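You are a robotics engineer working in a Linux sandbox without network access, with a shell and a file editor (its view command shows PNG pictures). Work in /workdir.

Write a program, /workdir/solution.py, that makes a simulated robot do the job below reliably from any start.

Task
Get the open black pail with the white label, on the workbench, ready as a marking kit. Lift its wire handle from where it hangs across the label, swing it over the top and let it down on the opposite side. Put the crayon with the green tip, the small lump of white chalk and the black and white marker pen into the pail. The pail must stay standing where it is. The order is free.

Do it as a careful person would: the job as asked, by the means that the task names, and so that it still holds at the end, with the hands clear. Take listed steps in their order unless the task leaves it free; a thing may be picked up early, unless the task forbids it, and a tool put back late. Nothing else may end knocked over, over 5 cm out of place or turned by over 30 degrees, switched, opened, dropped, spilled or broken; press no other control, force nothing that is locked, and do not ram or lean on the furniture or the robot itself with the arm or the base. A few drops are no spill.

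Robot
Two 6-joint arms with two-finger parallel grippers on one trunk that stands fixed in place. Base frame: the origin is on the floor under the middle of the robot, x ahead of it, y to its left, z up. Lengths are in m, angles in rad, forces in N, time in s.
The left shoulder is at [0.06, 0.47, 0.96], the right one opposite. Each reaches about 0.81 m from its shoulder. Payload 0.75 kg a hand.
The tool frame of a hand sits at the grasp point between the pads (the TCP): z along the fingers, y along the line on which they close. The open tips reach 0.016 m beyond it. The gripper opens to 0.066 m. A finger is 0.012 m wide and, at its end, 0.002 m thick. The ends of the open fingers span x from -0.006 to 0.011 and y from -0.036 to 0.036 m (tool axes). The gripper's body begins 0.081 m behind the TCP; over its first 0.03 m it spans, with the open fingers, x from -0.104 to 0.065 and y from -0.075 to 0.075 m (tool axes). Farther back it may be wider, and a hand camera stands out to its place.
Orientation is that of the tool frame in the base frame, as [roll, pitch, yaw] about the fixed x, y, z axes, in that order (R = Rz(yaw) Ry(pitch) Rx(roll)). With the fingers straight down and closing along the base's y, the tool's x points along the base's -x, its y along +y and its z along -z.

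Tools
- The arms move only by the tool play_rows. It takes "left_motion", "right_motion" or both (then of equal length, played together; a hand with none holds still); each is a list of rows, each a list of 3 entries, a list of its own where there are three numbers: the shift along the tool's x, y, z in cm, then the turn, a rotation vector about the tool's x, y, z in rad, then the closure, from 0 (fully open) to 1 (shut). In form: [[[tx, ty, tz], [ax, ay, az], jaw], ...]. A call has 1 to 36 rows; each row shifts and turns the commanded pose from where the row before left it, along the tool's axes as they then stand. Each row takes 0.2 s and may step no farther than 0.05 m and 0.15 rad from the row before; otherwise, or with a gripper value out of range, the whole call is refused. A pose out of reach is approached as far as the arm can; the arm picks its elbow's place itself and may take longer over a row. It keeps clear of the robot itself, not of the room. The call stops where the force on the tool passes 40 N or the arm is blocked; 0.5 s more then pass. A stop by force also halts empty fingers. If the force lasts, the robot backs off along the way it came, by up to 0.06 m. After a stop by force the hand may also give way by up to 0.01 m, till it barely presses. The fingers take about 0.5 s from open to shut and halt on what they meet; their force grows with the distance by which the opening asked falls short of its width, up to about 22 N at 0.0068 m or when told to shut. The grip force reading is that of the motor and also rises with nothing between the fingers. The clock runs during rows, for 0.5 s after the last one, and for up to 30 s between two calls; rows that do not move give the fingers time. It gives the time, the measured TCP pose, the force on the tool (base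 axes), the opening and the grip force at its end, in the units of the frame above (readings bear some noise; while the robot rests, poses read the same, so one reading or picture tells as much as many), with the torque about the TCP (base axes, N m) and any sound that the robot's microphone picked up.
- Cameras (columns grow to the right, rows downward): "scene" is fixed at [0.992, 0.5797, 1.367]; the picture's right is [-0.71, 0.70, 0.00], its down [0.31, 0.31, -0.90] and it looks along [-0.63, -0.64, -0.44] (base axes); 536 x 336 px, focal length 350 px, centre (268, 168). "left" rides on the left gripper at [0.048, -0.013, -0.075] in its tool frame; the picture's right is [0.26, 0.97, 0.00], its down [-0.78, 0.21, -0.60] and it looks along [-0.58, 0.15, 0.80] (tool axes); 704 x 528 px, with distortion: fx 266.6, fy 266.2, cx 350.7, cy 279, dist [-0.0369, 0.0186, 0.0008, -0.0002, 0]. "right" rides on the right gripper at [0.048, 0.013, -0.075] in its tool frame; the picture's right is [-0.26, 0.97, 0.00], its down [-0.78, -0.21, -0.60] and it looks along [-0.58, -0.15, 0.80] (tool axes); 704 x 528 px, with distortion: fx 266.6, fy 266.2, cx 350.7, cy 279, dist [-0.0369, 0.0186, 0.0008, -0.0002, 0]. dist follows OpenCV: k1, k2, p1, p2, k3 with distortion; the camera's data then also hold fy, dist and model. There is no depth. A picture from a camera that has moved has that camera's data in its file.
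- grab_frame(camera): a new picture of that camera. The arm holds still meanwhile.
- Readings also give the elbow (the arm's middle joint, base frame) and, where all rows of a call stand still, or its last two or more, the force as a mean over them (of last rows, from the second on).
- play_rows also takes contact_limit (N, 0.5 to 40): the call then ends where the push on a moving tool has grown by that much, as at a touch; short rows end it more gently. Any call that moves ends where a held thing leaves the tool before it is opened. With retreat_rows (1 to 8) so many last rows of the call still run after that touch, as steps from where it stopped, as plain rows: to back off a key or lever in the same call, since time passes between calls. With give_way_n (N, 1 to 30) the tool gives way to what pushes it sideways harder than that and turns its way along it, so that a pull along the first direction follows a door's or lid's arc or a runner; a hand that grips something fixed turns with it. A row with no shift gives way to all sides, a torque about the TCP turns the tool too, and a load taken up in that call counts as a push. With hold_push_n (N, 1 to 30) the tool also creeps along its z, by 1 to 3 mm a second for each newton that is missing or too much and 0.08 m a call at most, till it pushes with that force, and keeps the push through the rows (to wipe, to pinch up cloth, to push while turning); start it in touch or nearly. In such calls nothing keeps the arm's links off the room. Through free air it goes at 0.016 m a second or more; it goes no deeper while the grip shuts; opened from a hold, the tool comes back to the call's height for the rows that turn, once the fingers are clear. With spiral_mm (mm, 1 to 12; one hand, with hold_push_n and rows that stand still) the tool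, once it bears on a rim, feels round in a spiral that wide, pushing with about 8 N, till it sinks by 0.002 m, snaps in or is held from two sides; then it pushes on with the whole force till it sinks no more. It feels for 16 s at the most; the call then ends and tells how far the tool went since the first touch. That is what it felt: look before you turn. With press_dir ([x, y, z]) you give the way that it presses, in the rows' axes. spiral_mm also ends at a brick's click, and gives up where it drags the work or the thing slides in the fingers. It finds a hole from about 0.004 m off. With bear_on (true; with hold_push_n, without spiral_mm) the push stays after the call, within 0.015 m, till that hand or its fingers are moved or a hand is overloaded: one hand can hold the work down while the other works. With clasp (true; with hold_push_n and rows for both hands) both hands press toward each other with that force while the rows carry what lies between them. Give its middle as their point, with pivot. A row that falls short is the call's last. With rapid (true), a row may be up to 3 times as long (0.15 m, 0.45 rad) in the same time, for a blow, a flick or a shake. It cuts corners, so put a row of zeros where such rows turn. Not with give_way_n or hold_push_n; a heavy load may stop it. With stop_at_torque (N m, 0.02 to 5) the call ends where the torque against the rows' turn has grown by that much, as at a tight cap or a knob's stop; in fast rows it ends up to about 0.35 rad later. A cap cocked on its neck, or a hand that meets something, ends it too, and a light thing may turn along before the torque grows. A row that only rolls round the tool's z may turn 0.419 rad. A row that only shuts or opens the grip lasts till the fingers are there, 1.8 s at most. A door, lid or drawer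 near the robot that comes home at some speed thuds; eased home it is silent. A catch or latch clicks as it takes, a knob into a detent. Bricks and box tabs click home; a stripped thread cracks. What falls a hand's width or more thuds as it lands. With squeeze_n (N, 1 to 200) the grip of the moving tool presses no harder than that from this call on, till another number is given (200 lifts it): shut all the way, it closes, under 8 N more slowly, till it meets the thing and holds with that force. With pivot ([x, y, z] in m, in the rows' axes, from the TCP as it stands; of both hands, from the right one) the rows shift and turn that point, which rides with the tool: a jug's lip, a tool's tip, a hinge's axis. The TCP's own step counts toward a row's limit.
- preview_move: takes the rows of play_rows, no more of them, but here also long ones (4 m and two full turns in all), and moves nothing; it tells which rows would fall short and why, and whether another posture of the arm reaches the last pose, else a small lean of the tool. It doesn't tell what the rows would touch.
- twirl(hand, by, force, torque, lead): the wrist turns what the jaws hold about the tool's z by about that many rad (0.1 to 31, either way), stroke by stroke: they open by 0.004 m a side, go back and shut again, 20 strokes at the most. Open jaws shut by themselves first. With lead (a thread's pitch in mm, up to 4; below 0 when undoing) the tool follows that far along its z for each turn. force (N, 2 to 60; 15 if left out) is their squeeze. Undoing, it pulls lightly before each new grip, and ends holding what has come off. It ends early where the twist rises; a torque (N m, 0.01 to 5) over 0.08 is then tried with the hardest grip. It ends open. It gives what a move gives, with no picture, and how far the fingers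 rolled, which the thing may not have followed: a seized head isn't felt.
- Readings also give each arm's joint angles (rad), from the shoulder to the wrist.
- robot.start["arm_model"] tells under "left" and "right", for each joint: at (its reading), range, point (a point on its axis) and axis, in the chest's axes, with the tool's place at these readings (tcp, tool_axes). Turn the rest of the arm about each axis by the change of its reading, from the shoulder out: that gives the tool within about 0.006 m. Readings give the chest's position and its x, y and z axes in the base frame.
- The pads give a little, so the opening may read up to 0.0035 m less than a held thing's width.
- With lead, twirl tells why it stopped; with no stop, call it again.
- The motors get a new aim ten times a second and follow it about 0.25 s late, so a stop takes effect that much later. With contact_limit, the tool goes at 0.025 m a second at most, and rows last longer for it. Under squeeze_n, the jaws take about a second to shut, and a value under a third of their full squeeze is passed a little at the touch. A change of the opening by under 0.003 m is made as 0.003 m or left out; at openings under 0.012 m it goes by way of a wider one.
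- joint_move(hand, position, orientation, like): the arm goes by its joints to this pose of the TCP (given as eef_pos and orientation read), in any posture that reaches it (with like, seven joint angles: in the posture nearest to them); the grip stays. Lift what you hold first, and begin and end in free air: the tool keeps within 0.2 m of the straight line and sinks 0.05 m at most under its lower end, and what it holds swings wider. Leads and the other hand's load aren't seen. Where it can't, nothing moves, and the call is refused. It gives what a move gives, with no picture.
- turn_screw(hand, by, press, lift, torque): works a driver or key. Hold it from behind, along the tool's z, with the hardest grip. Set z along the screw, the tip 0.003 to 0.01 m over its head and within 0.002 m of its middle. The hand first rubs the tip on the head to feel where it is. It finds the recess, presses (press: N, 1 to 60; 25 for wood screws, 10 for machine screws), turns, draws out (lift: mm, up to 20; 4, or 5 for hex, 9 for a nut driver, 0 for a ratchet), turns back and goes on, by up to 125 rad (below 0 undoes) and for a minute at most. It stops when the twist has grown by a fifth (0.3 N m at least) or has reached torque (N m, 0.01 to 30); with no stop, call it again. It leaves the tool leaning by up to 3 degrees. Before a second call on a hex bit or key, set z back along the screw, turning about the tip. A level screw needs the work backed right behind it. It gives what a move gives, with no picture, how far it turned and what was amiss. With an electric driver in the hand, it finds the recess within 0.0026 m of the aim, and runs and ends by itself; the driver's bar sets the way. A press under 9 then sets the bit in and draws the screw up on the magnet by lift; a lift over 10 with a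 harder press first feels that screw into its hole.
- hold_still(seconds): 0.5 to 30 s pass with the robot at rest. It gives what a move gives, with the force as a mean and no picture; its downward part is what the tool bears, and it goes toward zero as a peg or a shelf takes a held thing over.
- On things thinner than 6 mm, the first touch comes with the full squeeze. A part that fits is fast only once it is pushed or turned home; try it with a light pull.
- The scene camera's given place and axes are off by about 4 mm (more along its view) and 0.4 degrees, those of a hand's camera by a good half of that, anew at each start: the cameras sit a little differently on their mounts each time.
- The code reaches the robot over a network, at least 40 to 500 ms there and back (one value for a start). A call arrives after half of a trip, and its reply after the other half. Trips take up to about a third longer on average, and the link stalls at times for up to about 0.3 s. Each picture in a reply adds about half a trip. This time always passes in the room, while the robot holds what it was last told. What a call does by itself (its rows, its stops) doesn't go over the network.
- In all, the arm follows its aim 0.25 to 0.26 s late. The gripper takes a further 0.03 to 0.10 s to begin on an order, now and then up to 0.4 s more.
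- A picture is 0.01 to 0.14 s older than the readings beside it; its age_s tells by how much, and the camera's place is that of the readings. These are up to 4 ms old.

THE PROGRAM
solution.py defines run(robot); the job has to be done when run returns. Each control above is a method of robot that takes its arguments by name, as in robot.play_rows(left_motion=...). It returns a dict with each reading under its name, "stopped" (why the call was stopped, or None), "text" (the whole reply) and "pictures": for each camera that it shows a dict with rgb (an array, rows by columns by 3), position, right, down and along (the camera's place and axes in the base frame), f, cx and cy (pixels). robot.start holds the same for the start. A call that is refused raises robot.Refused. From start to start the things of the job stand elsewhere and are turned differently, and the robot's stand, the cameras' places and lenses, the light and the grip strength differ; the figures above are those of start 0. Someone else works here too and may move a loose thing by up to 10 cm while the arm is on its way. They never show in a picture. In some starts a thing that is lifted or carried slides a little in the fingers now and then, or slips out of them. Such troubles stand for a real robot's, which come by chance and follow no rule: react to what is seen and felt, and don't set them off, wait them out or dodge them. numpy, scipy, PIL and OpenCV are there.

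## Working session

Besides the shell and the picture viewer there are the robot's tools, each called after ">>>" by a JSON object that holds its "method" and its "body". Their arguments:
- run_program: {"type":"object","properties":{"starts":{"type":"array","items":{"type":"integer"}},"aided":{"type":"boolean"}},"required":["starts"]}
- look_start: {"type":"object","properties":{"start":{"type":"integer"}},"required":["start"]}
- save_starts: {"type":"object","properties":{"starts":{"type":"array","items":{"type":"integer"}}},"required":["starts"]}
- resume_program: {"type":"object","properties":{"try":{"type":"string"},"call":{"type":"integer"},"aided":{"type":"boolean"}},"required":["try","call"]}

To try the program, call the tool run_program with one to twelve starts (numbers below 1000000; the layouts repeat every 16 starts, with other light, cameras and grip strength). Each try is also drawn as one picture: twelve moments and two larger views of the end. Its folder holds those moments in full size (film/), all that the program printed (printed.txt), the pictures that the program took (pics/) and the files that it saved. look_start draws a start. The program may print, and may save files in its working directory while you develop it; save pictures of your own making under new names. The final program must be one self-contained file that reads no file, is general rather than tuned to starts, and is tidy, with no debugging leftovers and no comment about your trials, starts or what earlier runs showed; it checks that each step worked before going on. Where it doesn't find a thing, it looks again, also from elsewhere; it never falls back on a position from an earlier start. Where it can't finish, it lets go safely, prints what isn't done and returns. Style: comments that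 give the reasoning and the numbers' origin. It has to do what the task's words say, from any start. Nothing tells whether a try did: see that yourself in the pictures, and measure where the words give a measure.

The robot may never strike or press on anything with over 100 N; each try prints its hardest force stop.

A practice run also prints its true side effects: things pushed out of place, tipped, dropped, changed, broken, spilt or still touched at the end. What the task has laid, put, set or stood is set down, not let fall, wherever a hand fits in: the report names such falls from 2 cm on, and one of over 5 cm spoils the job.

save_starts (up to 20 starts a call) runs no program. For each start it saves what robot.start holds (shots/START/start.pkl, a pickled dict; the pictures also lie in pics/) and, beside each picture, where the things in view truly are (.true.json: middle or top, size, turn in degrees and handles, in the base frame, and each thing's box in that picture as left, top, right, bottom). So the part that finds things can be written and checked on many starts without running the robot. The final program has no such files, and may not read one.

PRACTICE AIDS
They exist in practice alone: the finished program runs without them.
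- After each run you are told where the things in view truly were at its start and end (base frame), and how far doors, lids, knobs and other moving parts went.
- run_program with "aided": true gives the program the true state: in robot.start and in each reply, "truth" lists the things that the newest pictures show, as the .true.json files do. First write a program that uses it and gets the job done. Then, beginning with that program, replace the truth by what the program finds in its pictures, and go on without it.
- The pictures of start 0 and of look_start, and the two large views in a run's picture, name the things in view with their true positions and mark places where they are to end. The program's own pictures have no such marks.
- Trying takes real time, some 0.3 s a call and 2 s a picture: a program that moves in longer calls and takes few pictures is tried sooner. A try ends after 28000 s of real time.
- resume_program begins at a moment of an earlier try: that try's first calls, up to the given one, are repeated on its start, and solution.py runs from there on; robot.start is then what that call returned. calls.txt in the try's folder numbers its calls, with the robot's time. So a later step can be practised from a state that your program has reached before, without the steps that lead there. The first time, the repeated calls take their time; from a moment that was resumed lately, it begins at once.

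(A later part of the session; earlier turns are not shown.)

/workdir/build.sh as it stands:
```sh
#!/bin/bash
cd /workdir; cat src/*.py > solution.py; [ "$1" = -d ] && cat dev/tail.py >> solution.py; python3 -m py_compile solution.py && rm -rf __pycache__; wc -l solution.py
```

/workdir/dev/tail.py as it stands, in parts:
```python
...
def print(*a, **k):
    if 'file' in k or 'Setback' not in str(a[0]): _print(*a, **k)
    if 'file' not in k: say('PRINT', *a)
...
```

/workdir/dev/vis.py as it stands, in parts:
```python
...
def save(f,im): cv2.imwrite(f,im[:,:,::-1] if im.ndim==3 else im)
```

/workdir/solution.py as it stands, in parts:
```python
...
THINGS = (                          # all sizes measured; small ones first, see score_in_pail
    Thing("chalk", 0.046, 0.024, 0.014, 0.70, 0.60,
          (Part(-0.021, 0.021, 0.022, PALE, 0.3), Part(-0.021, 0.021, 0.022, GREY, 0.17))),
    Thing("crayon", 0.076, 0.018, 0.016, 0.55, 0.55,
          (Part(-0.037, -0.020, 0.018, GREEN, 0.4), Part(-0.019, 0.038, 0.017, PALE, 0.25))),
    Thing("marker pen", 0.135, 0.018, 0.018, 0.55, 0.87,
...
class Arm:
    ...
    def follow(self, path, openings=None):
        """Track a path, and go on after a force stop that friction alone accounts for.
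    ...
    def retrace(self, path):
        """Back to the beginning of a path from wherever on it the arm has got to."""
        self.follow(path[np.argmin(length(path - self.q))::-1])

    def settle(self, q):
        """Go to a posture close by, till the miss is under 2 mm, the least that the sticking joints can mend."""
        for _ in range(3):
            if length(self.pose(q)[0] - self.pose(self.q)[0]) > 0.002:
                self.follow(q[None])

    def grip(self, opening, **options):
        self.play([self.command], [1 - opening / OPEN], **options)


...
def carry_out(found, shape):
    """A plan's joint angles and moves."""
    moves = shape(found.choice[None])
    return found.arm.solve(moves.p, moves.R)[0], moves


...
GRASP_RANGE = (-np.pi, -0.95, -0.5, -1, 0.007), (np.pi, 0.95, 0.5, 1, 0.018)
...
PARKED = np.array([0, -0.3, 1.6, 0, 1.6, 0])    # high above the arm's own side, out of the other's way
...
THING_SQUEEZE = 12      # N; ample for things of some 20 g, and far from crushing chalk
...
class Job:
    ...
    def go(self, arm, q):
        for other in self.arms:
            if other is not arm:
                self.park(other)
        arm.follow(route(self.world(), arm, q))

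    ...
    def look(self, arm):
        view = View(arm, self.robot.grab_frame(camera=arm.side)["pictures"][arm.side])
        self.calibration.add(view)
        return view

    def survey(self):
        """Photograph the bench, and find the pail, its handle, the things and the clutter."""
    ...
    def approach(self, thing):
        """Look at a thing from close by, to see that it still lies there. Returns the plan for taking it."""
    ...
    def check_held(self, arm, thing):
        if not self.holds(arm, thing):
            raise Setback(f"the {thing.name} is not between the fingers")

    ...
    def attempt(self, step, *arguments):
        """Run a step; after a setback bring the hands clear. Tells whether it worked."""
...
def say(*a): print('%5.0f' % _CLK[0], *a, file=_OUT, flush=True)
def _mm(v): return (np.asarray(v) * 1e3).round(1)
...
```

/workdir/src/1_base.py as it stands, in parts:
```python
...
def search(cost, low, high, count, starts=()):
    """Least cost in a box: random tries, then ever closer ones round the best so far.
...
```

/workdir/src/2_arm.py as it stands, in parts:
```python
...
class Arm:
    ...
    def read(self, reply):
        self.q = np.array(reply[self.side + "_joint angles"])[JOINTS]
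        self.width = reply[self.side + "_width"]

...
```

```bash
cd /workdir; ls runs/025_start54 runs/025_start54/film; sed -n 1,200p runs/025_start54/out.txt | cut -c1-190 | grep -v "^ *[0-9]* wire\|rim n" | sed -n 30,75p
```

```text
runs/025_start54:
calls.txt
film
film.png
log.pkl
out.txt
pics
printed.txt
solution.py

runs/025_start54/film:
00_0s.png
01_44s.png
02_71s.png
03_110s.png
04_167s.png
05_222s.png
06_318s.png
07_404s.png
08_567s.png
09_780s.png
10_867s.png
11_992s.png
  165   follow stow call 73 miss [ 0.1 -0.   0. ] 0.2deg w 0.0539
  168   follow settle call 75 miss [ 0.8  0.7 -0.1] 0.2deg w 0.0238
  170   grip 0.0174
  172   follow retrace call 77 miss [-1.4 -0.7 -1.2] 0.3deg w 0.0174
  179   follow _slipping call 78 miss [-0.3 -1.8  1.7] 0.4deg w 0.0174
  179 PRINT forced fall at [ 0.405 -0.046  1.045] from pail 0.099
  180 heard : thud
  183 PRINT Setback: forced fall.
  187   follow let_go call 83 miss [ 0.8 -0.6 -0.8] 0.2deg w 0.0200
  247 thing chalk [(0.85, [2.0, -2.0]), (0.6, [233.0, 660.0]), (0.49, [228.0, 81.0])] dyaw 2
  247 thing crayon [(0.91, [3.0, -1.0]), (0.24, [-26.0, 414.0]), (0.23, [-26.0, 413.0])] dyaw 0
  247 thing marker [(0.88, [5.0, 0.0]), (0.88, [5.0, 1.0]), (0.46, [203.0, 326.0])] dyaw -1
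  247 survey edge 0.278 [15, 17] [-1.   0.6 -0.6  2.7 -0.4 -0.6] [-0.6  0.1  0.2  1.7 -1.3  1.4] [ 1.1  0.1 -0.6] [ 2.5  1.3 -4.6] call 111
  247 PRINT places {'chalk': (np.float64(0.34), np.float64(-0.16), 'gap 132'), 'crayo': (np.float64(0.41), np.float64(-0.05), 'gap 16'), 'marke': (np.float64(0.37), np.float64(0.35), 'gap 16
  247 plan grasp l 0.0 [-3.14  0.   -0.   -0.    0.02]
  247 plan sight l 1.8 [ 0.03 -0.01  2.89 -0.6   0.18]
  258 thing marker [(0.62, [6.0, 1.0]), (0.62, [6.0, 1.0]), (0.48, [202.0, 323.0])] dyaw -0
  258 plan grasp l 0.0 [-3.14 -0.    0.    0.    0.02]
  258 plan drop_ l 6.5 [ 2.36 -0.6   0.03  0.    0.   -0.01  0.3 ]
  264   follow stow call 118 miss [-0.5 -1.   0.8] 0.5deg w 0.0536
  267   follow settle call 120 miss [-0.7  1.1 -0.6] 0.1deg w 0.0238
  268   grip 0.0162
  271   follow retrace call 122 miss [-2.1 -1.  -0.9] 0.3deg w 0.0162
  278   follow _slipping call 123 miss [-0.4  1.7  0.2] 0.3deg w 0.0162
  278 PRINT forced fall at [0.377 0.211 1.056] from pail 0.160
  279 heard : thud
  283 heard : thud, thud
  283 PRINT Setback: forced fall.
  286   follow let_go call 127 miss [-0.5  0.7 -1.3] 0.5deg w 0.0200
  343 thing chalk [(0.86, [2.0, -2.0]), (0.53, [390.0, 526.0]), (0.47, [228.0, 82.0])] dyaw 2
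  343 thing crayon [(0.9, [3.0, -2.0]), (0.29, [-25.0, -616.0]), (0.26, [334.0, 185.0])] dyaw -0
  343 thing marker [(0.41, [439.0, 269.0]), (0.39, [725.0, 125.0]), (0.38, [525.0, -991.0])] dyaw -7
  343 survey edge 0.280 [21, 22] [-1.   0.6 -0.5  2.7 -0.4 -0.6] [-0.6  0.2  0.2  1.7 -1.3  1.4] [ 0.9 -0.  -0.8] [ 2.6  1.3 -4.6] call 155
  343 PRINT places {'chalk': (np.float64(0.34), np.float64(-0.16), 'gap 131'), 'crayo': (np.float64(0.41), np.float64(-0.05), 'gap 16')}
  343 plan grasp l 1.2 [-0.02  0.64  0.04 -0.99  0.02]
  343 plan grasp r 0.0 [ 3.14 -0.   -0.    0.16  0.02]
  343 plan sight r 1.8 [ 0.03  0.02 -2.59 -0.6   0.18]
  356 thing chalk [(0.84, [1.0, -0.0]), (0.43, [95.0, 108.0]), (0.16, [-29.0, -61.0])] dyaw 1
  356 plan grasp r 0.0 [ 3.14 -0.    0.   -0.01  0.02]
  356 plan drop_ r 5.7 [-2.79 -0.65  0.15  0.02  0.02 -0.02  0.26]
  363   follow stow call 161 miss [-0.6  1.   1.2] 0.3deg w 0.0600
  367   grip 0.0226
  369   follow retrace call 164 miss [ 1.1 -0.8  1.2] 0.2deg w 0.0226
  380   follow release call 167 miss [-0.5 -0.2 -2.9] 0.4deg w 0.0226
  381 heard : thud
  383   follow retrace call 169 miss [ 1.4 -0.8 -0.3] 0.2deg w 0.0606
```

```bash
cd /workdir; cat runs/025_start52/out.txt | cut -c1-190 | grep -v "^ *[0-9]* wire\|rim n" | awk '$1>430 && $1<720'
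```

```text
  432 thing chalk [(0.77, [-9.0, -0.0]), (0.55, [140.0, 9.0]), (0.5, [-18.0, 286.0])] dyaw 0
  432 thing crayon [(0.88, [-6.0, -1.0]), (0.35, [-104.0, -537.0]), (0.27, [323.0, 268.0])] dyaw -4
  432 thing marker [(0.91, [-8.0, 1.0]), (0.91, [-8.0, 1.0]), (0.5, [43.0, -291.0])] dyaw -0
  432 survey edge 0.316 [26, 28] [ 0.3 -0.5 -0.3 -2.   2.7  2.6] [ 1.1  0.1 -0.4 -3.   2.3 -2.4] [-0.8  0.4  2.6] [-1.7 -0.6 -0.7] call 192
  432 PRINT places {'chalk': (np.float64(0.45), np.float64(-0.03), 'gap 6'), 'crayo': (np.float64(0.51), np.float64(-0.06), 'gap 29'), 'marke': (np.float64(0.45), np.float64(0.26), 'gap 114'
  432 plan grasp r 1.0 [-0.03  0.5   0.1  -0.34  0.02]
  432 plan sight r 3.4 [ 0.29 -0.11 -2.84 -0.58  0.2 ]
  444 thing crayon [(0.95, [-6.0, 0.0]), (0.26, [368.0, 293.0]), (0.18, [298.0, 200.0])] dyaw -1
  444 plan grasp r 1.2 [-0.05  0.5   0.11 -0.33  0.02]
  444 plan drop_ r 5.7 [-2.26 -0.58 -0.06  0.01  0.   -0.03  0.85]
  452   follow stow call 198 miss [-0.3 -0.8 -1.4] 0.3deg w 0.0562
  456   grip 0.0175
  458   follow retrace call 201 miss [-0. -1.  2.] 0.1deg w 0.0175
  470   follow release call 204 miss [-2.2 -1.9 -2.1] 0.6deg w 0.0175
  471 heard : thud
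  474   follow retrace call 206 miss [-0.9  0.7  2.8] 0.3deg w 0.0566
  474 plan sight r 3.2 [ 0.07 -0.   -0.95 -0.09  0.31]
  476 inpail crayon 0.91
  476 plan grasp l 0.0 [-3.14  0.    0.    0.    0.02]
  476 plan sight l 1.8 [ 0.01 -0.03  1.83 -0.58  0.18]
  494 thing marker [(0.62, [-8.0, 0.0]), (0.62, [-8.0, 0.0]), (0.4, [43.0, -158.0])] dyaw 0
  494 plan grasp l 0.0 [-3.14 -0.    0.   -0.    0.02]
  494 plan drop_ l 6.2 [-0.46  0.58  0.03 -0.   -0.   -0.01  0.25]
  502   follow stow call 217 miss [-0.3 -3.4  0.1] 0.5deg w 0.0538
  505   follow settle call 219 miss [-1.3 -0.  -1.6] 0.3deg w 0.0238
  506   follow settle call 220 miss [-1.2  0.5 -0.7] 0.3deg w 0.0238
  508   grip 0.0160
  510   follow retrace call 222 miss [-2.9 -0.7 -1.1] 0.3deg w 0.0160
  518   follow release call 225 miss [-1.9  0.9 -1.1] 0.7deg w 0.0160
  519 heard : thud
  522   follow retrace call 227 miss [0.3 0.9 3.9] 0.4deg w 0.0542
  522 plan sight l 4.2 [-0.15 -0.15  1.69 -0.55  0.31]
  525 inpail marker 0.84
  525 PRINT Setback: the marker pen does not show in the pail.
  529   follow let_go call 232 miss [-0.1  0.9 -0.5] 0.3deg w 0.0659
  591 thing chalk [(0.78, [-9.0, 1.0]), (0.59, [140.0, 7.0]), (0.53, [303.0, 454.0])] dyaw 7
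  591 thing crayon [(0.34, [-157.0, -615.0]), (0.32, [-50.0, -674.0]), (0.26, [-48.0, -658.0])] dyaw -78
  591 thing marker [(0.39, [406.0, 512.0]), (0.37, [222.0, -380.0]), (0.36, [36.0, -75.0])] dyaw 73
  591 survey edge 0.316 [34, 36] [ 0.3 -0.6 -0.2 -2.   2.7  2.6] [ 1.1  0.1 -0.4 -3.   2.3 -2.4] [-0.9  0.5  2.6] [-1.6 -0.7 -0.7] call 260
  591 PRINT places {'chalk': (np.float64(0.45), np.float64(-0.03), 'gap 4')}
  591 plan grasp r 9.6 [-1.6   0.92  0.06 -0.26  0.01]
  591 plan sight r 4.2 [ 0.19 -0.07 -2.38 -0.59  0.28]
  608 thing chalk [(0.82, [-7.0, 2.0]), (0.46, [186.0, 501.0]), (0.42, [245.0, 461.0])] dyaw 10
  608 plan grasp r 10.3 [-1.61  0.91  0.06  0.04  0.01]
  608 plan drop_ r 5.8 [ 1.12  0.55 -0.06 -0.01  0.   -0.02  0.7 ]
  619   follow stow call 267 miss [-0.7 -0.4 -1.3] 0.3deg w 0.0659
  622   grip 0.0413
  625   follow retrace call 270 miss [-1.  -1.6 -0.2] 0.1deg w 0.0410
  636   follow release call 273 miss [-1.8  1.6 -0. ] 0.3deg w 0.0410
  637 heard : thud
  639   follow retrace call 275 miss [-1.2 -2.2 -1.4] 0.6deg w 0.0659
  639 plan sight r 5.5 [ 0.1  -0.12  0.36  0.05  0.31]
  645 inpail chalk 0.95
  708 thing chalk [(0.5, [411.0, 275.0]), (0.49, [443.0, 506.0]), (0.49, [204.0, -97.0])] dyaw -64
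  708 thing crayon [(0.36, [-54.0, -651.0]), (0.26, [312.0, 136.0]), (0.2, [166.0, 346.0])] dyaw 1
  708 thing marker [(0.44, [395.0, 498.0]), (0.35, [222.0, -381.0]), (0.34, [223.0, 116.0])] dyaw 89
  708 survey edge 0.316 [39, 43] [ 0.3 -0.6 -0.2 -2.   2.7  2.6] [ 1.1  0.1 -0.4 -3.   2.3 -2.4] [-0.9  0.5  2.6] [-1.6 -0.7 -0.7] call 302
  708 PRINT places {}
  708 plan sight r 4.8 [ 0.14 -0.06 -1.56  0.05  0.31]
```

```bash
cd /workdir; python3 - <<'E'
from PIL import Image
import glob
fs=['runs/025_start54/film/05_222s.png','runs/025_start54/film/06_318s.png']
ims=[Image.open(f) for f in fs]; print([i.size for i in ims])
W=sum(i.size[0] for i in ims); m=Image.new('RGB',(W,ims[0].size[1])); x=0
for i in ims: m.paste(i,(x,0)); x+=i.size[0]
m.save('m.png')
E
```

```text
[(640, 400), (640, 400)]
```

View /workdir/m.png

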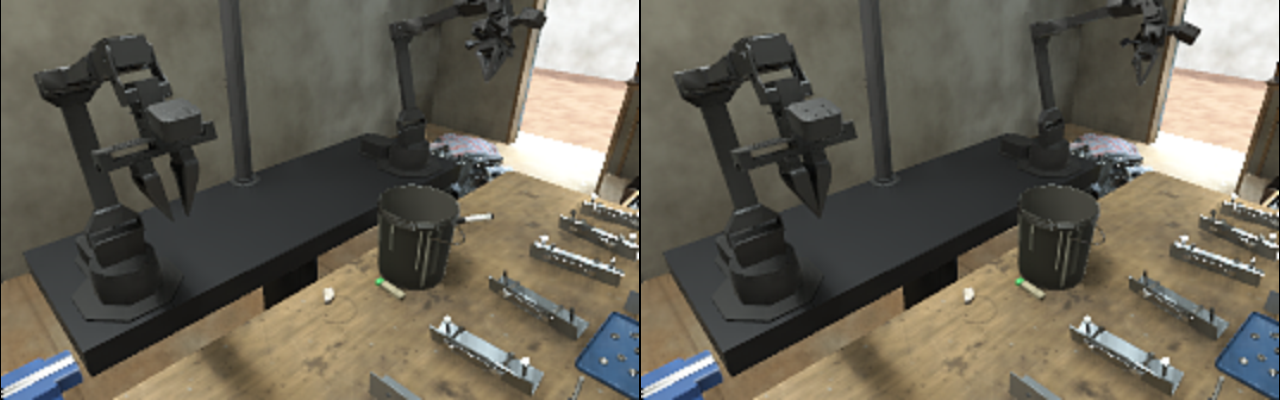

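```bash
cd /workdir; cat runs/025_start49/out.txt | cut -c1-170 | grep -v "^ *[0-9]* wire\|rim n\|survey edge\|places" | awk '($1>440 && $1<495) || ($1>566 && $1<602) || ($1>840 && $1<872)'; sed -n '185,188p;226,229p;326,329p' runs/025_start49/calls.txt | cut -c1-250
```

```text
  448   follow release call 172 miss [-1.7  0.2 -1.4] 0.3deg w 0.0198
  450 heard : thud
  453   follow retrace call 174 miss [0.7 0.3 2.1] 0.3deg w 0.0661
  453 plan sight r 3.8 [ 0.15 -0.12 -0.84  0.05  0.31]
  456 inpail chalk 0.96
  456 plan grasp r 0.9 [ 3.12 -0.53 -0.04 -0.26  0.02]
  456 plan sight r 2.1 [ 0.1  -0.06 -0.59 -0.35  0.18]
  473 thing crayon [(0.9, [1.0, 8.0]), (0.37, [-104.0, 54.0]), (0.33, [-184.0, -179.0])] dyaw -1
  473 plan grasp r 1.0 [ 3.12 -0.55 -0.05 -0.28  0.02]
  473 plan drop_ r 7.0 [-2.05 -0.82  0.   -0.01 -0.01  0.    0.88]
  482   follow stow call 184 miss [ 0.4 -0.5 -1.2] 0.6deg w 0.0551
  486   grip 0.0175
  490 STOP call 187 stopped in row 10 (right hand): the held thing left the tool; the commanded pose is now th
  490 PRINT Setback: the right arm stopped in row 10 (right hand): the held thing left the tool; the commanded pose is now the measured one.
  580 thing marker [(0.91, [1.0, 7.0]), (0.91, [0.0, 7.0]), (0.33, [82.0, -36.0])] dyaw 0
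  580 plan grasp l 1.7 [ 3.05 -0.54 -0.13 -0.25  0.02]
  580 plan drop_ l 3.4 [ 0.48  0.12  0.15  0.01 -0.01 -0.06  0.14]
  590   follow stow call 224 miss [ 1.1 -1.1  1.6] 0.3deg w 0.0578
  594   follow settle call 226 miss [ 0.4 -0.5  0.7] 0.4deg w 0.0258
  595   grip 0.0163
  598 STOP call 228 stopped in row 9 (left hand): the held thing left the tool; the commanded pose is now the 
  598 PRINT Setback: the left arm stopped in row 9 (left hand): the held thing left the tool; the commanded pose is now the measured one.
  844 thing crayon [(0.93, [1.0, 8.0]), (0.23, [57.0, -171.0]), (0.12, [60.0, -7.0])] dyaw 1
  844 plan grasp r 3.6 [-0.    0.83  0.16 -1.    0.01]
  844 plan drop_ r 6.6 [ 1.02  0.81  0.01 -0.    0.   -0.    0.59]
  860   follow stow call 325 miss [-0.4 -1.  -2.6] 0.2deg w 0.0471
  863   grip 0.0186
  867 STOP call 328 stopped in row 8 (right hand): the held thing left the tool; the commanded pose is now the
  867 PRINT Setback: the right arm stopped in row 8 (right hand): the held thing left the tool; the commanded pose is now the measured one.
185 484.7 s play_rows
186 486.2 s play_rows
187 489.9 s play_rows
188 491.1 s joint_move
226 593.5 s play_rows
227 595.0 s play_rows
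228 598.5 s play_rows
229 599.9 s play_rows
326 861.8 s play_rows
327 863.4 s play_rows
328 866.6 s play_rows
329 867.7 s joint_move
```

```bash
cd /workdir; cat > dev/lifts.py <<'E'
import sys,re,glob
for d in sys.argv[1:]:
    try: L=open(d+'/out.txt').read().splitlines()
    except: continue
    last=None; name=None; out=[]
    for i,l in enumerate(L):
        m=re.search(r'plan grasp (\w) ([\d.]+) \[(.*)\]',l)
        if m: last=m
        m=re.search(r'thing (\w+)',l)
        if m: name=m.group(1)
        m=re.search(r'  grip ([\d.]+)',l)
        if m and last and float(m.group(1))>.009:
            v=[float(x) for x in last.group(3).split()]
            nxt=' '.join(L[i+1:i+3])
            out.append('%s l%.1f s%.1f o%.1f w%s%s'%(name[:3],abs(v[1]),abs(v[2]),v[3],m.group(1)[3:],' SLIP' if 'left the tool' in nxt else ''))
    print(d[5:],'|'.join(out))
E
python3 dev/lifts.py runs/01[678]_* runs/02[345]_*
```

```text
016_start2 mar l0.0 s0.0 o-0.0 w161|cra l0.1 s0.1 o0.6 w174|cha l0.0 s0.0 o0.0 w224
017_start0 mar l0.0 s0.0 o0.0 w161|cha l0.0 s0.0 o-0.0 w230
017_start1 mar l0.0 s0.0 o0.0 w160
017_start3 mar l0.0 s0.0 o0.0 w161|cra l0.1 s0.0 o0.0 w173|cha l0.2 s0.0 o0.7 w221
017_start4 mar l0.0 s0.0 o-0.0 w161
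017_start5 mar l0.0 s0.0 o-0.0 w160|cra l0.0 s0.0 o-0.0 w175|cha l0.0 s0.0 o-0.0 w226
017_start6 mar l0.0 s0.0 o-0.0 w163|cra l0.0 s0.0 o0.0 w175|cha l0.0 s0.0 o-0.0 w230
018_start0 cha l0.0 s0.0 o0.0 w224|cra l0.9 s0.2 o-1.0 w196|mar l0.0 s0.0 o0.0 w161
018_start1 cha l0.7 s0.2 o-0.5 w210|cra l0.0 s0.0 o-0.0 w174|mar l0.0 s0.0 o-0.0 w162
018_start4 cha l0.0 s0.0 o-0.0 w230|cra l0.0 s0.0 o0.0 w173|mar l0.0 s0.0 o0.0 w161
018_start7 cha l0.0 s0.0 o-0.0 w228|cra l0.0 s0.0 o0.0 w175|mar l0.0 s0.0 o-0.0 w160
018_start8 cha l0.4 s0.0 o0.8 w227|cra l0.0 s0.0 o-0.0 w175|mar l0.0 s0.0 o0.0 w161
018_start9 cha l0.4 s0.2 o-0.8 w222|cra l0.0 s0.0 o-0.0 w174|mar l0.2 s0.0 o-0.0 w162
023_start32 cha l0.0 s0.0 o-0.0 w224|cra l0.9 s0.1 o-1.0 w190|mar l0.0 s0.0 o0.0 w163
023_start33 cha l0.7 s0.2 o-0.2 w209|cra l0.0 s0.0 o0.0 w174|mar l0.0 s0.0 o-0.0 w161
023_start34 cha l0.0 s0.0 o0.0 w216|cra l0.1 s0.1 o0.1 w175|mar l0.0 s0.0 o0.0 w161
023_start35 cha l0.3 s0.0 o1.0 w221|cra l0.1 s0.0 o0.0 w173
023_start37 cha l0.0 s0.0 o-0.0 w224|cra l0.0 s0.0 o0.0 w176|mar l0.0 s0.0 o0.0 w160
023_start38 cha l0.0 s0.0 o0.0 w234|cra l0.0 s0.0 o-0.0 w175|mar l0.0 s0.0 o0.0 w162
023_start42 cha l0.0 s0.0 o0.0 w223|cra l0.0 s0.0 o-0.0 w175|mar l0.0 s0.0 o-0.0 w161
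023_start43 cha l0.0 s0.0 o-0.0 w219|cra l0.0 s0.0 o0.0 w174|mar l0.0 s0.0 o-0.0 w161
023_start44 cra l0.0 s0.0 o0.0 w175|mar l0.0 s0.0 o-0.0 w162
023_start45 cha l0.3 s0.0 o-1.0 w227|cra l0.0 s0.0 o-0.0 w175|mar l0.0 s0.0 o-0.0 w160
023_start46 cha l0.0 s0.0 o-0.0 w231|cra l0.0 s0.0 o-0.0 w174|mar l0.0 s0.0 o-0.0 w161
023_start47 cha l0.0 s0.0 o0.0 w226|cra l0.0 s0.0 o0.0 w174|mar l0.5 s0.2 o-1.0 w145 SLIP|mar l0.6 s0.2 o0.0 w162
024_start32 cha l0.0 s0.0 o-0.0 w235|cra l0.9 s0.1 o-1.0 w180|mar l0.0 s0.0 o0.0 w163
024_start35 cha l0.4 s0.0 o-1.0 w219|cra l0.1 s0.0 o0.0 w173|mar l0.0 s0.0 o0.0 w161
024_start44 cha l0.3 s0.1 o-0.2 w227 SLIP|cra l0.0 s0.0 o-0.0 w175|mar l0.0 s0.0 o-0.0 w160|cha l0.2 s0.1 o0.1 w234
024_start45 cha l0.1 s0.1 o0.3 w225|cra l0.0 s0.0 o0.0 w175|mar l0.0 s0.0 o-0.0 w163
024_start46 cha l0.0 s0.0 o0.0 w129|cra l0.0 s0.0 o0.0 w174|mar l0.0 s0.0 o-0.0 w159|cha l0.0 s0.0 o-0.0 w227
024_start47 cha l0.0 s0.0 o-0.0 w223|cra l0.0 s0.0 o0.0 w174|mar l0.7 s0.1 o-1.0 w177 SLIP|mar l0.5 s0.1 o0.3 w162
025_start48 cha l0.0 s0.0 o-0.0 w223|cra l0.9 s0.2 o-1.0 w183|cra l0.3 s0.3 o1.0 w174|mar l0.1 s0.0 o0.0 w161|cha l0.2 s0.1 o-0.3 w220|mar l0.0 s0.0 o0.0 w161
025_start49 cha l0.7 s0.1 o0.1 w224|cra l0.0 s0.0 o-0.0 w175|mar l0.0 s0.0 o0.0 w160|cha l0.8 s0.2 o0.2 w198|cra l0.6 s0.1 o-0.3 w175 SLIP|mar l0.5 s0.1 o-0.2 w163 SLIP|mar l0.0 s0.0 o0.0 w160|cra l0.8 s0.2 o-1.0 w186 SLIP|cra l0.6 s0.0 o-0.3 w175
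025_start52 cra l0.0 s0.0 o-0.0 w175|mar l0.0 s0.0 o0.0 w160|cha l0.0 s0.0 o0.0 w230|cra l0.5 s0.1 o-0.3 w175|mar l0.0 s0.0 o-0.0 w160|cha l0.9 s0.1 o0.0 w413
025_start54 cha l0.0 s0.0 o-0.0 w217|cra l0.0 s0.0 o0.0 w174|mar l0.0 s0.0 o0.0 w162|cha l0.0 s0.0 o-0.0 w226|cra l0.7 s0.3 o1.0 w194
025_start57 cha l0.4 s0.1 o0.5 w226|cra l0.0 s0.0 o0.0 w174|mar l0.1 s0.0 o-0.0 w161|cha l0.3 s0.0 o-1.0 w412|cra l0.4 s0.0 o0.4 w154|mar l0.1 s0.0 o-0.0 w161
025_start63 cha l0.0 s0.0 o0.0 w232|cra l0.0 s0.0 o0.0 w173|mar l0.1 s0.3 o-0.6 w159|cha l0.1 s0.1 o-1.0 w216|cra l0.2 s0.0 o-0.1 w173|mar l0.8 s0.2 o-0.2 w162
```

```bash
cd /workdir
cat > dev/exp_lift.py <<'E'

# practice only: lift and put back, upright and leaned
def _run(self):
    global GRASP_RANGE
    for arm in self.arms: self.attempt(arm.jump, PARKED)
    self.survey(); lo, hi = map(list, GRASP_RANGE)
    def cycle(thing):
        grasp = self.approach(thing); arm = grasp.arm
        way_down, moves = carry_out(grasp, partial(grasp_moves, thing, self.places[thing], steps=8))
        arm.grip(moves.opening[0, 0]); self.go(arm, way_down[0]); arm.follow(way_down[:-1])
        arm.grip(moves.opening[0, -1], squeeze_n=THING_SQUEEZE); arm.settle(way_down[-1]); arm.grip(0)
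        self.check_held(arm, thing); w = [arm.width]; self.look(arm)
        arm.retrace(way_down); w.append(arm.width); self.look(arm)
        arm.follow(way_down[[1, 2, 1, 0]]); w.append(arm.width); self.look(arm)
        arm.follow(way_down); w.append(arm.width); say('PRINT lifted', thing.name[:3], 'lean %.2f' % grasp.choice[1], _mm(w))
        arm.grip(moves.opening[0, 0]); arm.retrace(way_down)
    for thing in THINGS[1:]:
        for lean in (0, .6, -.6, 0, .8, -.8):
            lo[1], hi[1] = lean - .02, lean + .02; GRASP_RANGE = lo, hi
            if thing in self.places and not self.attempt(cycle, thing): self.attempt(self.survey)
Job.run = _run
E
./build.sh -d; cat dev/exp_lift.py >> solution.py; python3 -c "import ast;ast.parse(open('solution.py').read())"
```

```text
1367 solution.py
```

>>> {"method": "run_program", "body": {"starts": [49,44,2,4,7], "aided": true}}

```text
start 49: the program ran to its end; ended at 592 s after 257 calls; force stops 0; side effects: none; picture: runs/026_start49/film.png
truly, at the start (base frame, m): wire handle of the pail middle [0.387, 0.158, 0.919], turned to -0.0 degrees (shut 0.0, open 170.0); marking crayon middle [0.565, -0.264, 0.808], turned 78.0 degrees; primer pail middle [0.444, 0.131, 0.889], turned 1.0 degrees; lump of chalk middle [0.609, -0.062, 0.807], turned -75.0 degrees; marker pen middle [0.56, 0.377, 0.809], turned 110.0 degrees; vice jaw middle [0.385, -0.65, 0.87], slid to -0.0 (shut 0.0, open 0.08); vice screw bar middle [0.31, -0.65, 0.846], turned to -0.0 degrees (shut 0.0, open 200.0)
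truly, at the end (base frame, m): marking crayon middle [0.57, -0.192, 0.808], turned 74.0 degrees; primer pail middle [0.444, 0.131, 0.889], turned 1.0 degrees; lump of chalk middle [0.609, -0.062, 0.807], turned -75.0 degrees; marker pen middle [0.571, 0.384, 0.809], turned 110.0 degrees; M8 nut middle [0.689, 0.399, 0.826], turned 8.0 degrees; short strap of the bolted bracket middle [0.738, 0.541, 0.826], turned -7.0 degrees; long strap of the three-nut bracket middle [0.746, 0.387, 0.832], turned 8.0 degrees; short strap of the three-nut bracket middle [0.741, 0.379, 0.826], turned 8.0 degrees; three-nut bracket middle [0.748, 0.384, 0.832], turned 8.0 degrees; bolted bracket middle [0.747, 0.544, 0.832], turned -7.0 degrees; long strap of the bolted bracket middle [0.745, 0.548, 0.832], turned -7.0 degrees; short strap of the bolted bracket middle [0.741, 0.689, 0.826], turned 9.0 degrees; bolted bracket middle [0.748, 0.694, 0.832], turned 9.0 degrees; vice jaw middle [0.385, -0.65, 0.87], slid to -0.0 (shut 0.0, open 0.08); long strap of the nutless bracket middle [0.75, 0.178, 0.832], turned -6.0 degrees; nutless bracket middle [0.751, 0.174, 0.832], turned -6.0 degrees
truly, parts that move: wire handle of the pail turns from 0 (shut) to 170 (open) degrees: -0 at the start, -0 to -0 on the way, -0 at the end; vice jaw slides from 0 (shut) to 80 (open) mm: -0 at the start, -0 to -0 on the way, -0 at the end; vice screw bar turns from 0 (shut) to 200 (open) degrees: -0 at the start, -0 to -0 on the way, -0 at the end; left bench drawer slides from 0 (shut) to 330 (open) mm: 0 at the start, 0 to 0 on the way, 0 at the end; right bench drawer slides from 0 (shut) to 330 (open) mm: 0 at the start, 0 to 0 on the way, 0 at the end

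start 44: the program ran to its end; ended at 456 s after 232 calls; force stops 0; side effects: none; picture: runs/026_start44/film.png
truly, at the start (base frame, m): wire handle of the pail middle [0.372, 0.1, 0.919], turned to -0.0 degrees (shut 0.0, open 170.0); marking crayon middle [0.441, -0.292, 0.808], turned -61.0 degrees; primer pail middle [0.434, 0.093, 0.889], turned 20.0 degrees; lump of chalk middle [0.541, -0.081, 0.807], turned -22.0 degrees; marker pen middle [0.503, 0.323, 0.809], turned 162.0 degrees
truly, at the end (base frame, m): wire handle of the pail middle [0.372, 0.1, 0.919], turned to -0.0 degrees (shut 0.0, open 170.0); marking crayon middle [0.448, -0.285, 0.808], turned -60.0 degrees; primer pail middle [0.434, 0.093, 0.889], turned 20.0 degrees; lump of chalk middle [0.541, -0.081, 0.807], turned -22.0 degrees; marker pen middle [0.503, 0.33, 0.808], turned -161.0 degrees; M8 nut middle [0.639, 0.349, 0.826], turned 8.0 degrees; short strap of the three-nut bracket middle [0.691, 0.329, 0.826], turned 8.0 degrees; long strap of the three-nut bracket middle [0.696, 0.337, 0.832], turned 8.0 degrees; three-nut bracket middle [0.698, 0.334, 0.832], turned 8.0 degrees; short strap of the bolted bracket middle [0.688, 0.491, 0.826], turned -7.0 degrees; long strap of the nutless bracket middle [0.7, 0.128, 0.832], turned -6.0 degrees; short strap of the nutless bracket middle [0.693, 0.121, 0.826], turned -6.0 degrees; nutless bracket middle [0.701, 0.124, 0.832], turned -6.0 degrees; bolted bracket middle [0.697, 0.494, 0.832], turned -7.0 degrees; vice jaw middle [0.335, -0.7, 0.87], slid to -0.0 (shut 0.0, open 0.08); vice screw bar middle [0.26, -0.7, 0.846], turned to -0.0 degrees (shut 0.0, open 200.0)
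truly, parts that move: wire handle of the pail turns from 0 (shut) to 170 (open) degrees: -0 at the start, -0 to -0 on the way, -0 at the end; vice jaw slides from 0 (shut) to 80 (open) mm: -0 at the start, -0 to -0 on the way, -0 at the end; vice screw bar turns from 0 (shut) to 200 (open) degrees: -0 at the start, -0 to -0 on the way, -0 at the end; left bench drawer slides from 0 (shut) to 330 (open) mm: 0 at the start, 0 to 0 on the way, 0 at the end; right bench drawer slides from 0 (shut) to 330 (open) mm: 0 at the start, 0 to 0 on the way, 0 at the end

start 2: the program ran to its end; ended at 586 s after 262 calls; force stops 0; side effects: none; picture: runs/026_start2/film.png
truly, at the start (base frame, m): wire handle of the pail middle [0.412, 0.022, 0.919], turned to -0.0 degrees (shut 0.0, open 170.0); marking crayon middle [0.532, -0.122, 0.808], turned 1.0 degrees; primer pail middle [0.47, 0.045, 0.889], turned 48.0 degrees; lump of chalk middle [0.504, -0.181, 0.807], turned -137.0 degrees; marker pen middle [0.54, 0.29, 0.809], turned 8.0 degrees
truly, at the end (base frame, m): marking crayon middle [0.531, -0.136, 0.808], turned 7.0 degrees; primer pail middle [0.47, 0.045, 0.889], turned 48.0 degrees; lump of chalk middle [0.432, -0.206, 0.807], turned -139.0 degrees; marker pen middle [0.543, 0.283, 0.809], turned 12.0 degrees; M8 nut middle [0.676, 0.317, 0.857], turned 8.0 degrees; M8 nut middle [0.689, 0.349, 0.826], turned 8.0 degrees; short strap of the three-nut bracket middle [0.741, 0.329, 0.826], turned 8.0 degrees; long strap of the three-nut bracket middle [0.746, 0.337, 0.832], turned 8.0 degrees; three-nut bracket middle [0.748, 0.334, 0.832], turned 8.0 degrees; long strap of the nutless bracket middle [0.75, 0.128,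 0.832], turned -6.0 degrees; short strap of the nutless bracket middle [0.743, 0.121, 0.826], turned -6.0 degrees; nutless bracket middle [0.751, 0.124, 0.832], turned -6.0 degrees; vice jaw middle [0.385, -0.7, 0.87], slid to -0.0 (shut 0.0, open 0.08); vice screw bar middle [0.31, -0.7, 0.846], turned to -0.0 degrees (shut 0.0, open 200.0); M8 nut middle [0.692, -0.057, 0.826], turned 4.0 degrees; M8 nut middle [0.676, -0.087, 0.857], turned 4.0 degrees
truly, parts that move: wire handle of the pail turns from 0 (shut) to 170 (open) degrees: -0 at the start, -0 to -0 on the way, -0 at the end; vice jaw slides from 0 (shut) to 80 (open) mm: -0 at the start, -0 to -0 on the way, -0 at the end; vice screw bar turns from 0 (shut) to 200 (open) degrees: -0 at the start, -0 to -0 on the way, -0 at the end; left bench drawer slides from 0 (shut) to 330 (open) mm: 0 at the start, 0 to 0 on the way, 0 at the end; right bench drawer slides from 0 (shut) to 330 (open) mm: 0 at the start, 0 to 0 on the way, 0 at the end

start 4: the program ran to its end; ended at 426 s after 237 calls; force stops 0; side effects: none; picture: runs/026_start4/film.png
truly, at the start (base frame, m): wire handle of the pail middle [0.5, 0.038, 0.919], turned to -0.0 degrees (shut 0.0, open 170.0); marking crayon middle [0.498, -0.152, 0.808], turned -39.0 degrees; primer pail middle [0.441, 0.06, 0.889], turned -174.0 degrees; lump of chalk middle [0.365, -0.259, 0.807], turned 170.0 degrees; marker pen middle [0.505, 0.382, 0.809], turned -164.0 degrees; vice jaw middle [0.335, -0.65, 0.87], slid to -0.0 (shut 0.0, open 0.08); vice screw bar middle [0.26, -0.65, 0.846], turned to -0.0 degrees (shut 0.0, open 200.0)
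truly, at the end (base frame, m): wire handle of the pail middle [0.5, 0.038, 0.919], turned to -0.0 degrees (shut 0.0, open 170.0); marking crayon middle [0.487, -0.16, 0.808], turned -71.0 degrees; primer pail middle [0.441, 0.06, 0.889], turned -174.0 degrees; lump of chalk middle [0.365, -0.259, 0.807], turned 170.0 degrees; marker pen middle [0.506, 0.386, 0.809], turned -154.0 degrees; M8 nut middle [0.626, 0.367, 0.857], turned 8.0 degrees; M8 nut middle [0.639, 0.399, 0.826], turned 8.0 degrees; short strap of the three-nut bracket middle [0.691, 0.379, 0.826], turned 8.0 degrees; long strap of the three-nut bracket middle [0.696, 0.387, 0.832], turned 8.0 degrees; three-nut bracket middle [0.698, 0.384, 0.832], turned 8.0 degrees; long strap of the nutless bracket middle [0.7, 0.178, 0.832], turned -6.0 degrees; short strap of the bolted bracket middle [0.688, 0.541, 0.826], turned -7.0 degrees; short strap of the nutless bracket middle [0.693, 0.171, 0.826], turned -6.0 degrees; nutless bracket middle [0.701, 0.174, 0.832], turned -6.0 degrees; bolted bracket middle [0.697, 0.544, 0.832], turned -7.0 degrees; vice jaw middle [0.335, -0.65, 0.87], slid to -0.0 (shut 0.0, open 0.08)
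truly, parts that move: wire handle of the pail turns from 0 (shut) to 170 (open) degrees: -0 at the start, -0 to -0 on the way, -0 at the end; vice jaw slides from 0 (shut) to 80 (open) mm: -0 at the start, -0 to -0 on the way, -0 at the end; vice screw bar turns from 0 (shut) to 200 (open) degrees: -0 at the start, -0 to -0 on the way, -0 at the end; left bench drawer slides from 0 (shut) to 330 (open) mm: 0 at the start, 0 to 0 on the way, 0 at the end; right bench drawer slides from 0 (shut) to 330 (open) mm: 0 at the start, 0 to 0 on the way, 0 at the end

start 7: the program ran to its end; ended at 734 s after 324 calls; force stops 0; side effects: none; picture: runs/026_start7/film.png
truly, at the start (base frame, m): wire handle of the pail middle [0.475, 0.054, 0.919], turned to -0.0 degrees (shut 0.0, open 170.0); marking crayon middle [0.446, -0.265, 0.808], turned -99.0 degrees; primer pail middle [0.446, -0.002, 0.889], turned -91.0 degrees; lump of chalk middle [0.506, -0.173, 0.807], turned 5.0 degrees; marker pen middle [0.548, 0.428, 0.809], turned 115.0 degrees
truly, at the end (base frame, m): marking crayon middle [0.45, -0.236, 0.808], turned -99.0 degrees; primer pail middle [0.446, -0.002, 0.889], turned -91.0 degrees; lump of chalk middle [0.506, -0.173, 0.807], turned 5.0 degrees; marker pen middle [0.544, 0.457, 0.808], turned 118.0 degrees; M8 nut middle [0.622, 0.547, 0.857], turned -7.0 degrees; M8 nut middle [0.644, 0.574, 0.826], turned -7.0 degrees; short strap of the bolted bracket middle [0.688, 0.541, 0.826], turned -7.0 degrees; M8 nut middle [0.639, 0.399, 0.826], turned 8.0 degrees; bolted bracket middle [0.697, 0.544, 0.832], turned -7.0 degrees; long strap of the bolted bracket middle [0.695, 0.548, 0.832], turned -7.0 degrees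; long strap of the three-nut bracket middle [0.696, 0.387, 0.832], turned 8.0 degrees; short strap of the bolted bracket middle [0.691, 0.689, 0.826], turned 9.0 degrees; short strap of the three-nut bracket middle [0.691, 0.379, 0.826], turned 8.0 degrees; three-nut bracket middle [0.698, 0.384, 0.832], turned 8.0 degrees; bolted bracket middle [0.698, 0.694, 0.832], turned 9.0 degrees; vice jaw middle [0.335, -0.65, 0.87], slid to -0.0 (shut 0.0, open 0.08)
truly, parts that move: wire handle of the pail turns from 0 (shut) to 170 (open) degrees: -0 at the start, -0 to -0 on the way, -0 at the end; vice jaw slides from 0 (shut) to 80 (open) mm: -0 at the start, -0 to -0 on the way, -0 at the end; vice screw bar turns from 0 (shut) to 200 (open) degrees: -0 at the start, -0 to -0 on the way, -0 at the end; left bench drawer slides from 0 (shut) to 330 (open) mm: 0 at the start, 0 to 0 on the way, 0 at the end; right bench drawer slides from 0 (shut) to 330 (open) mm: 0 at the start, 0 to 0 on the way, 0 at the end
```

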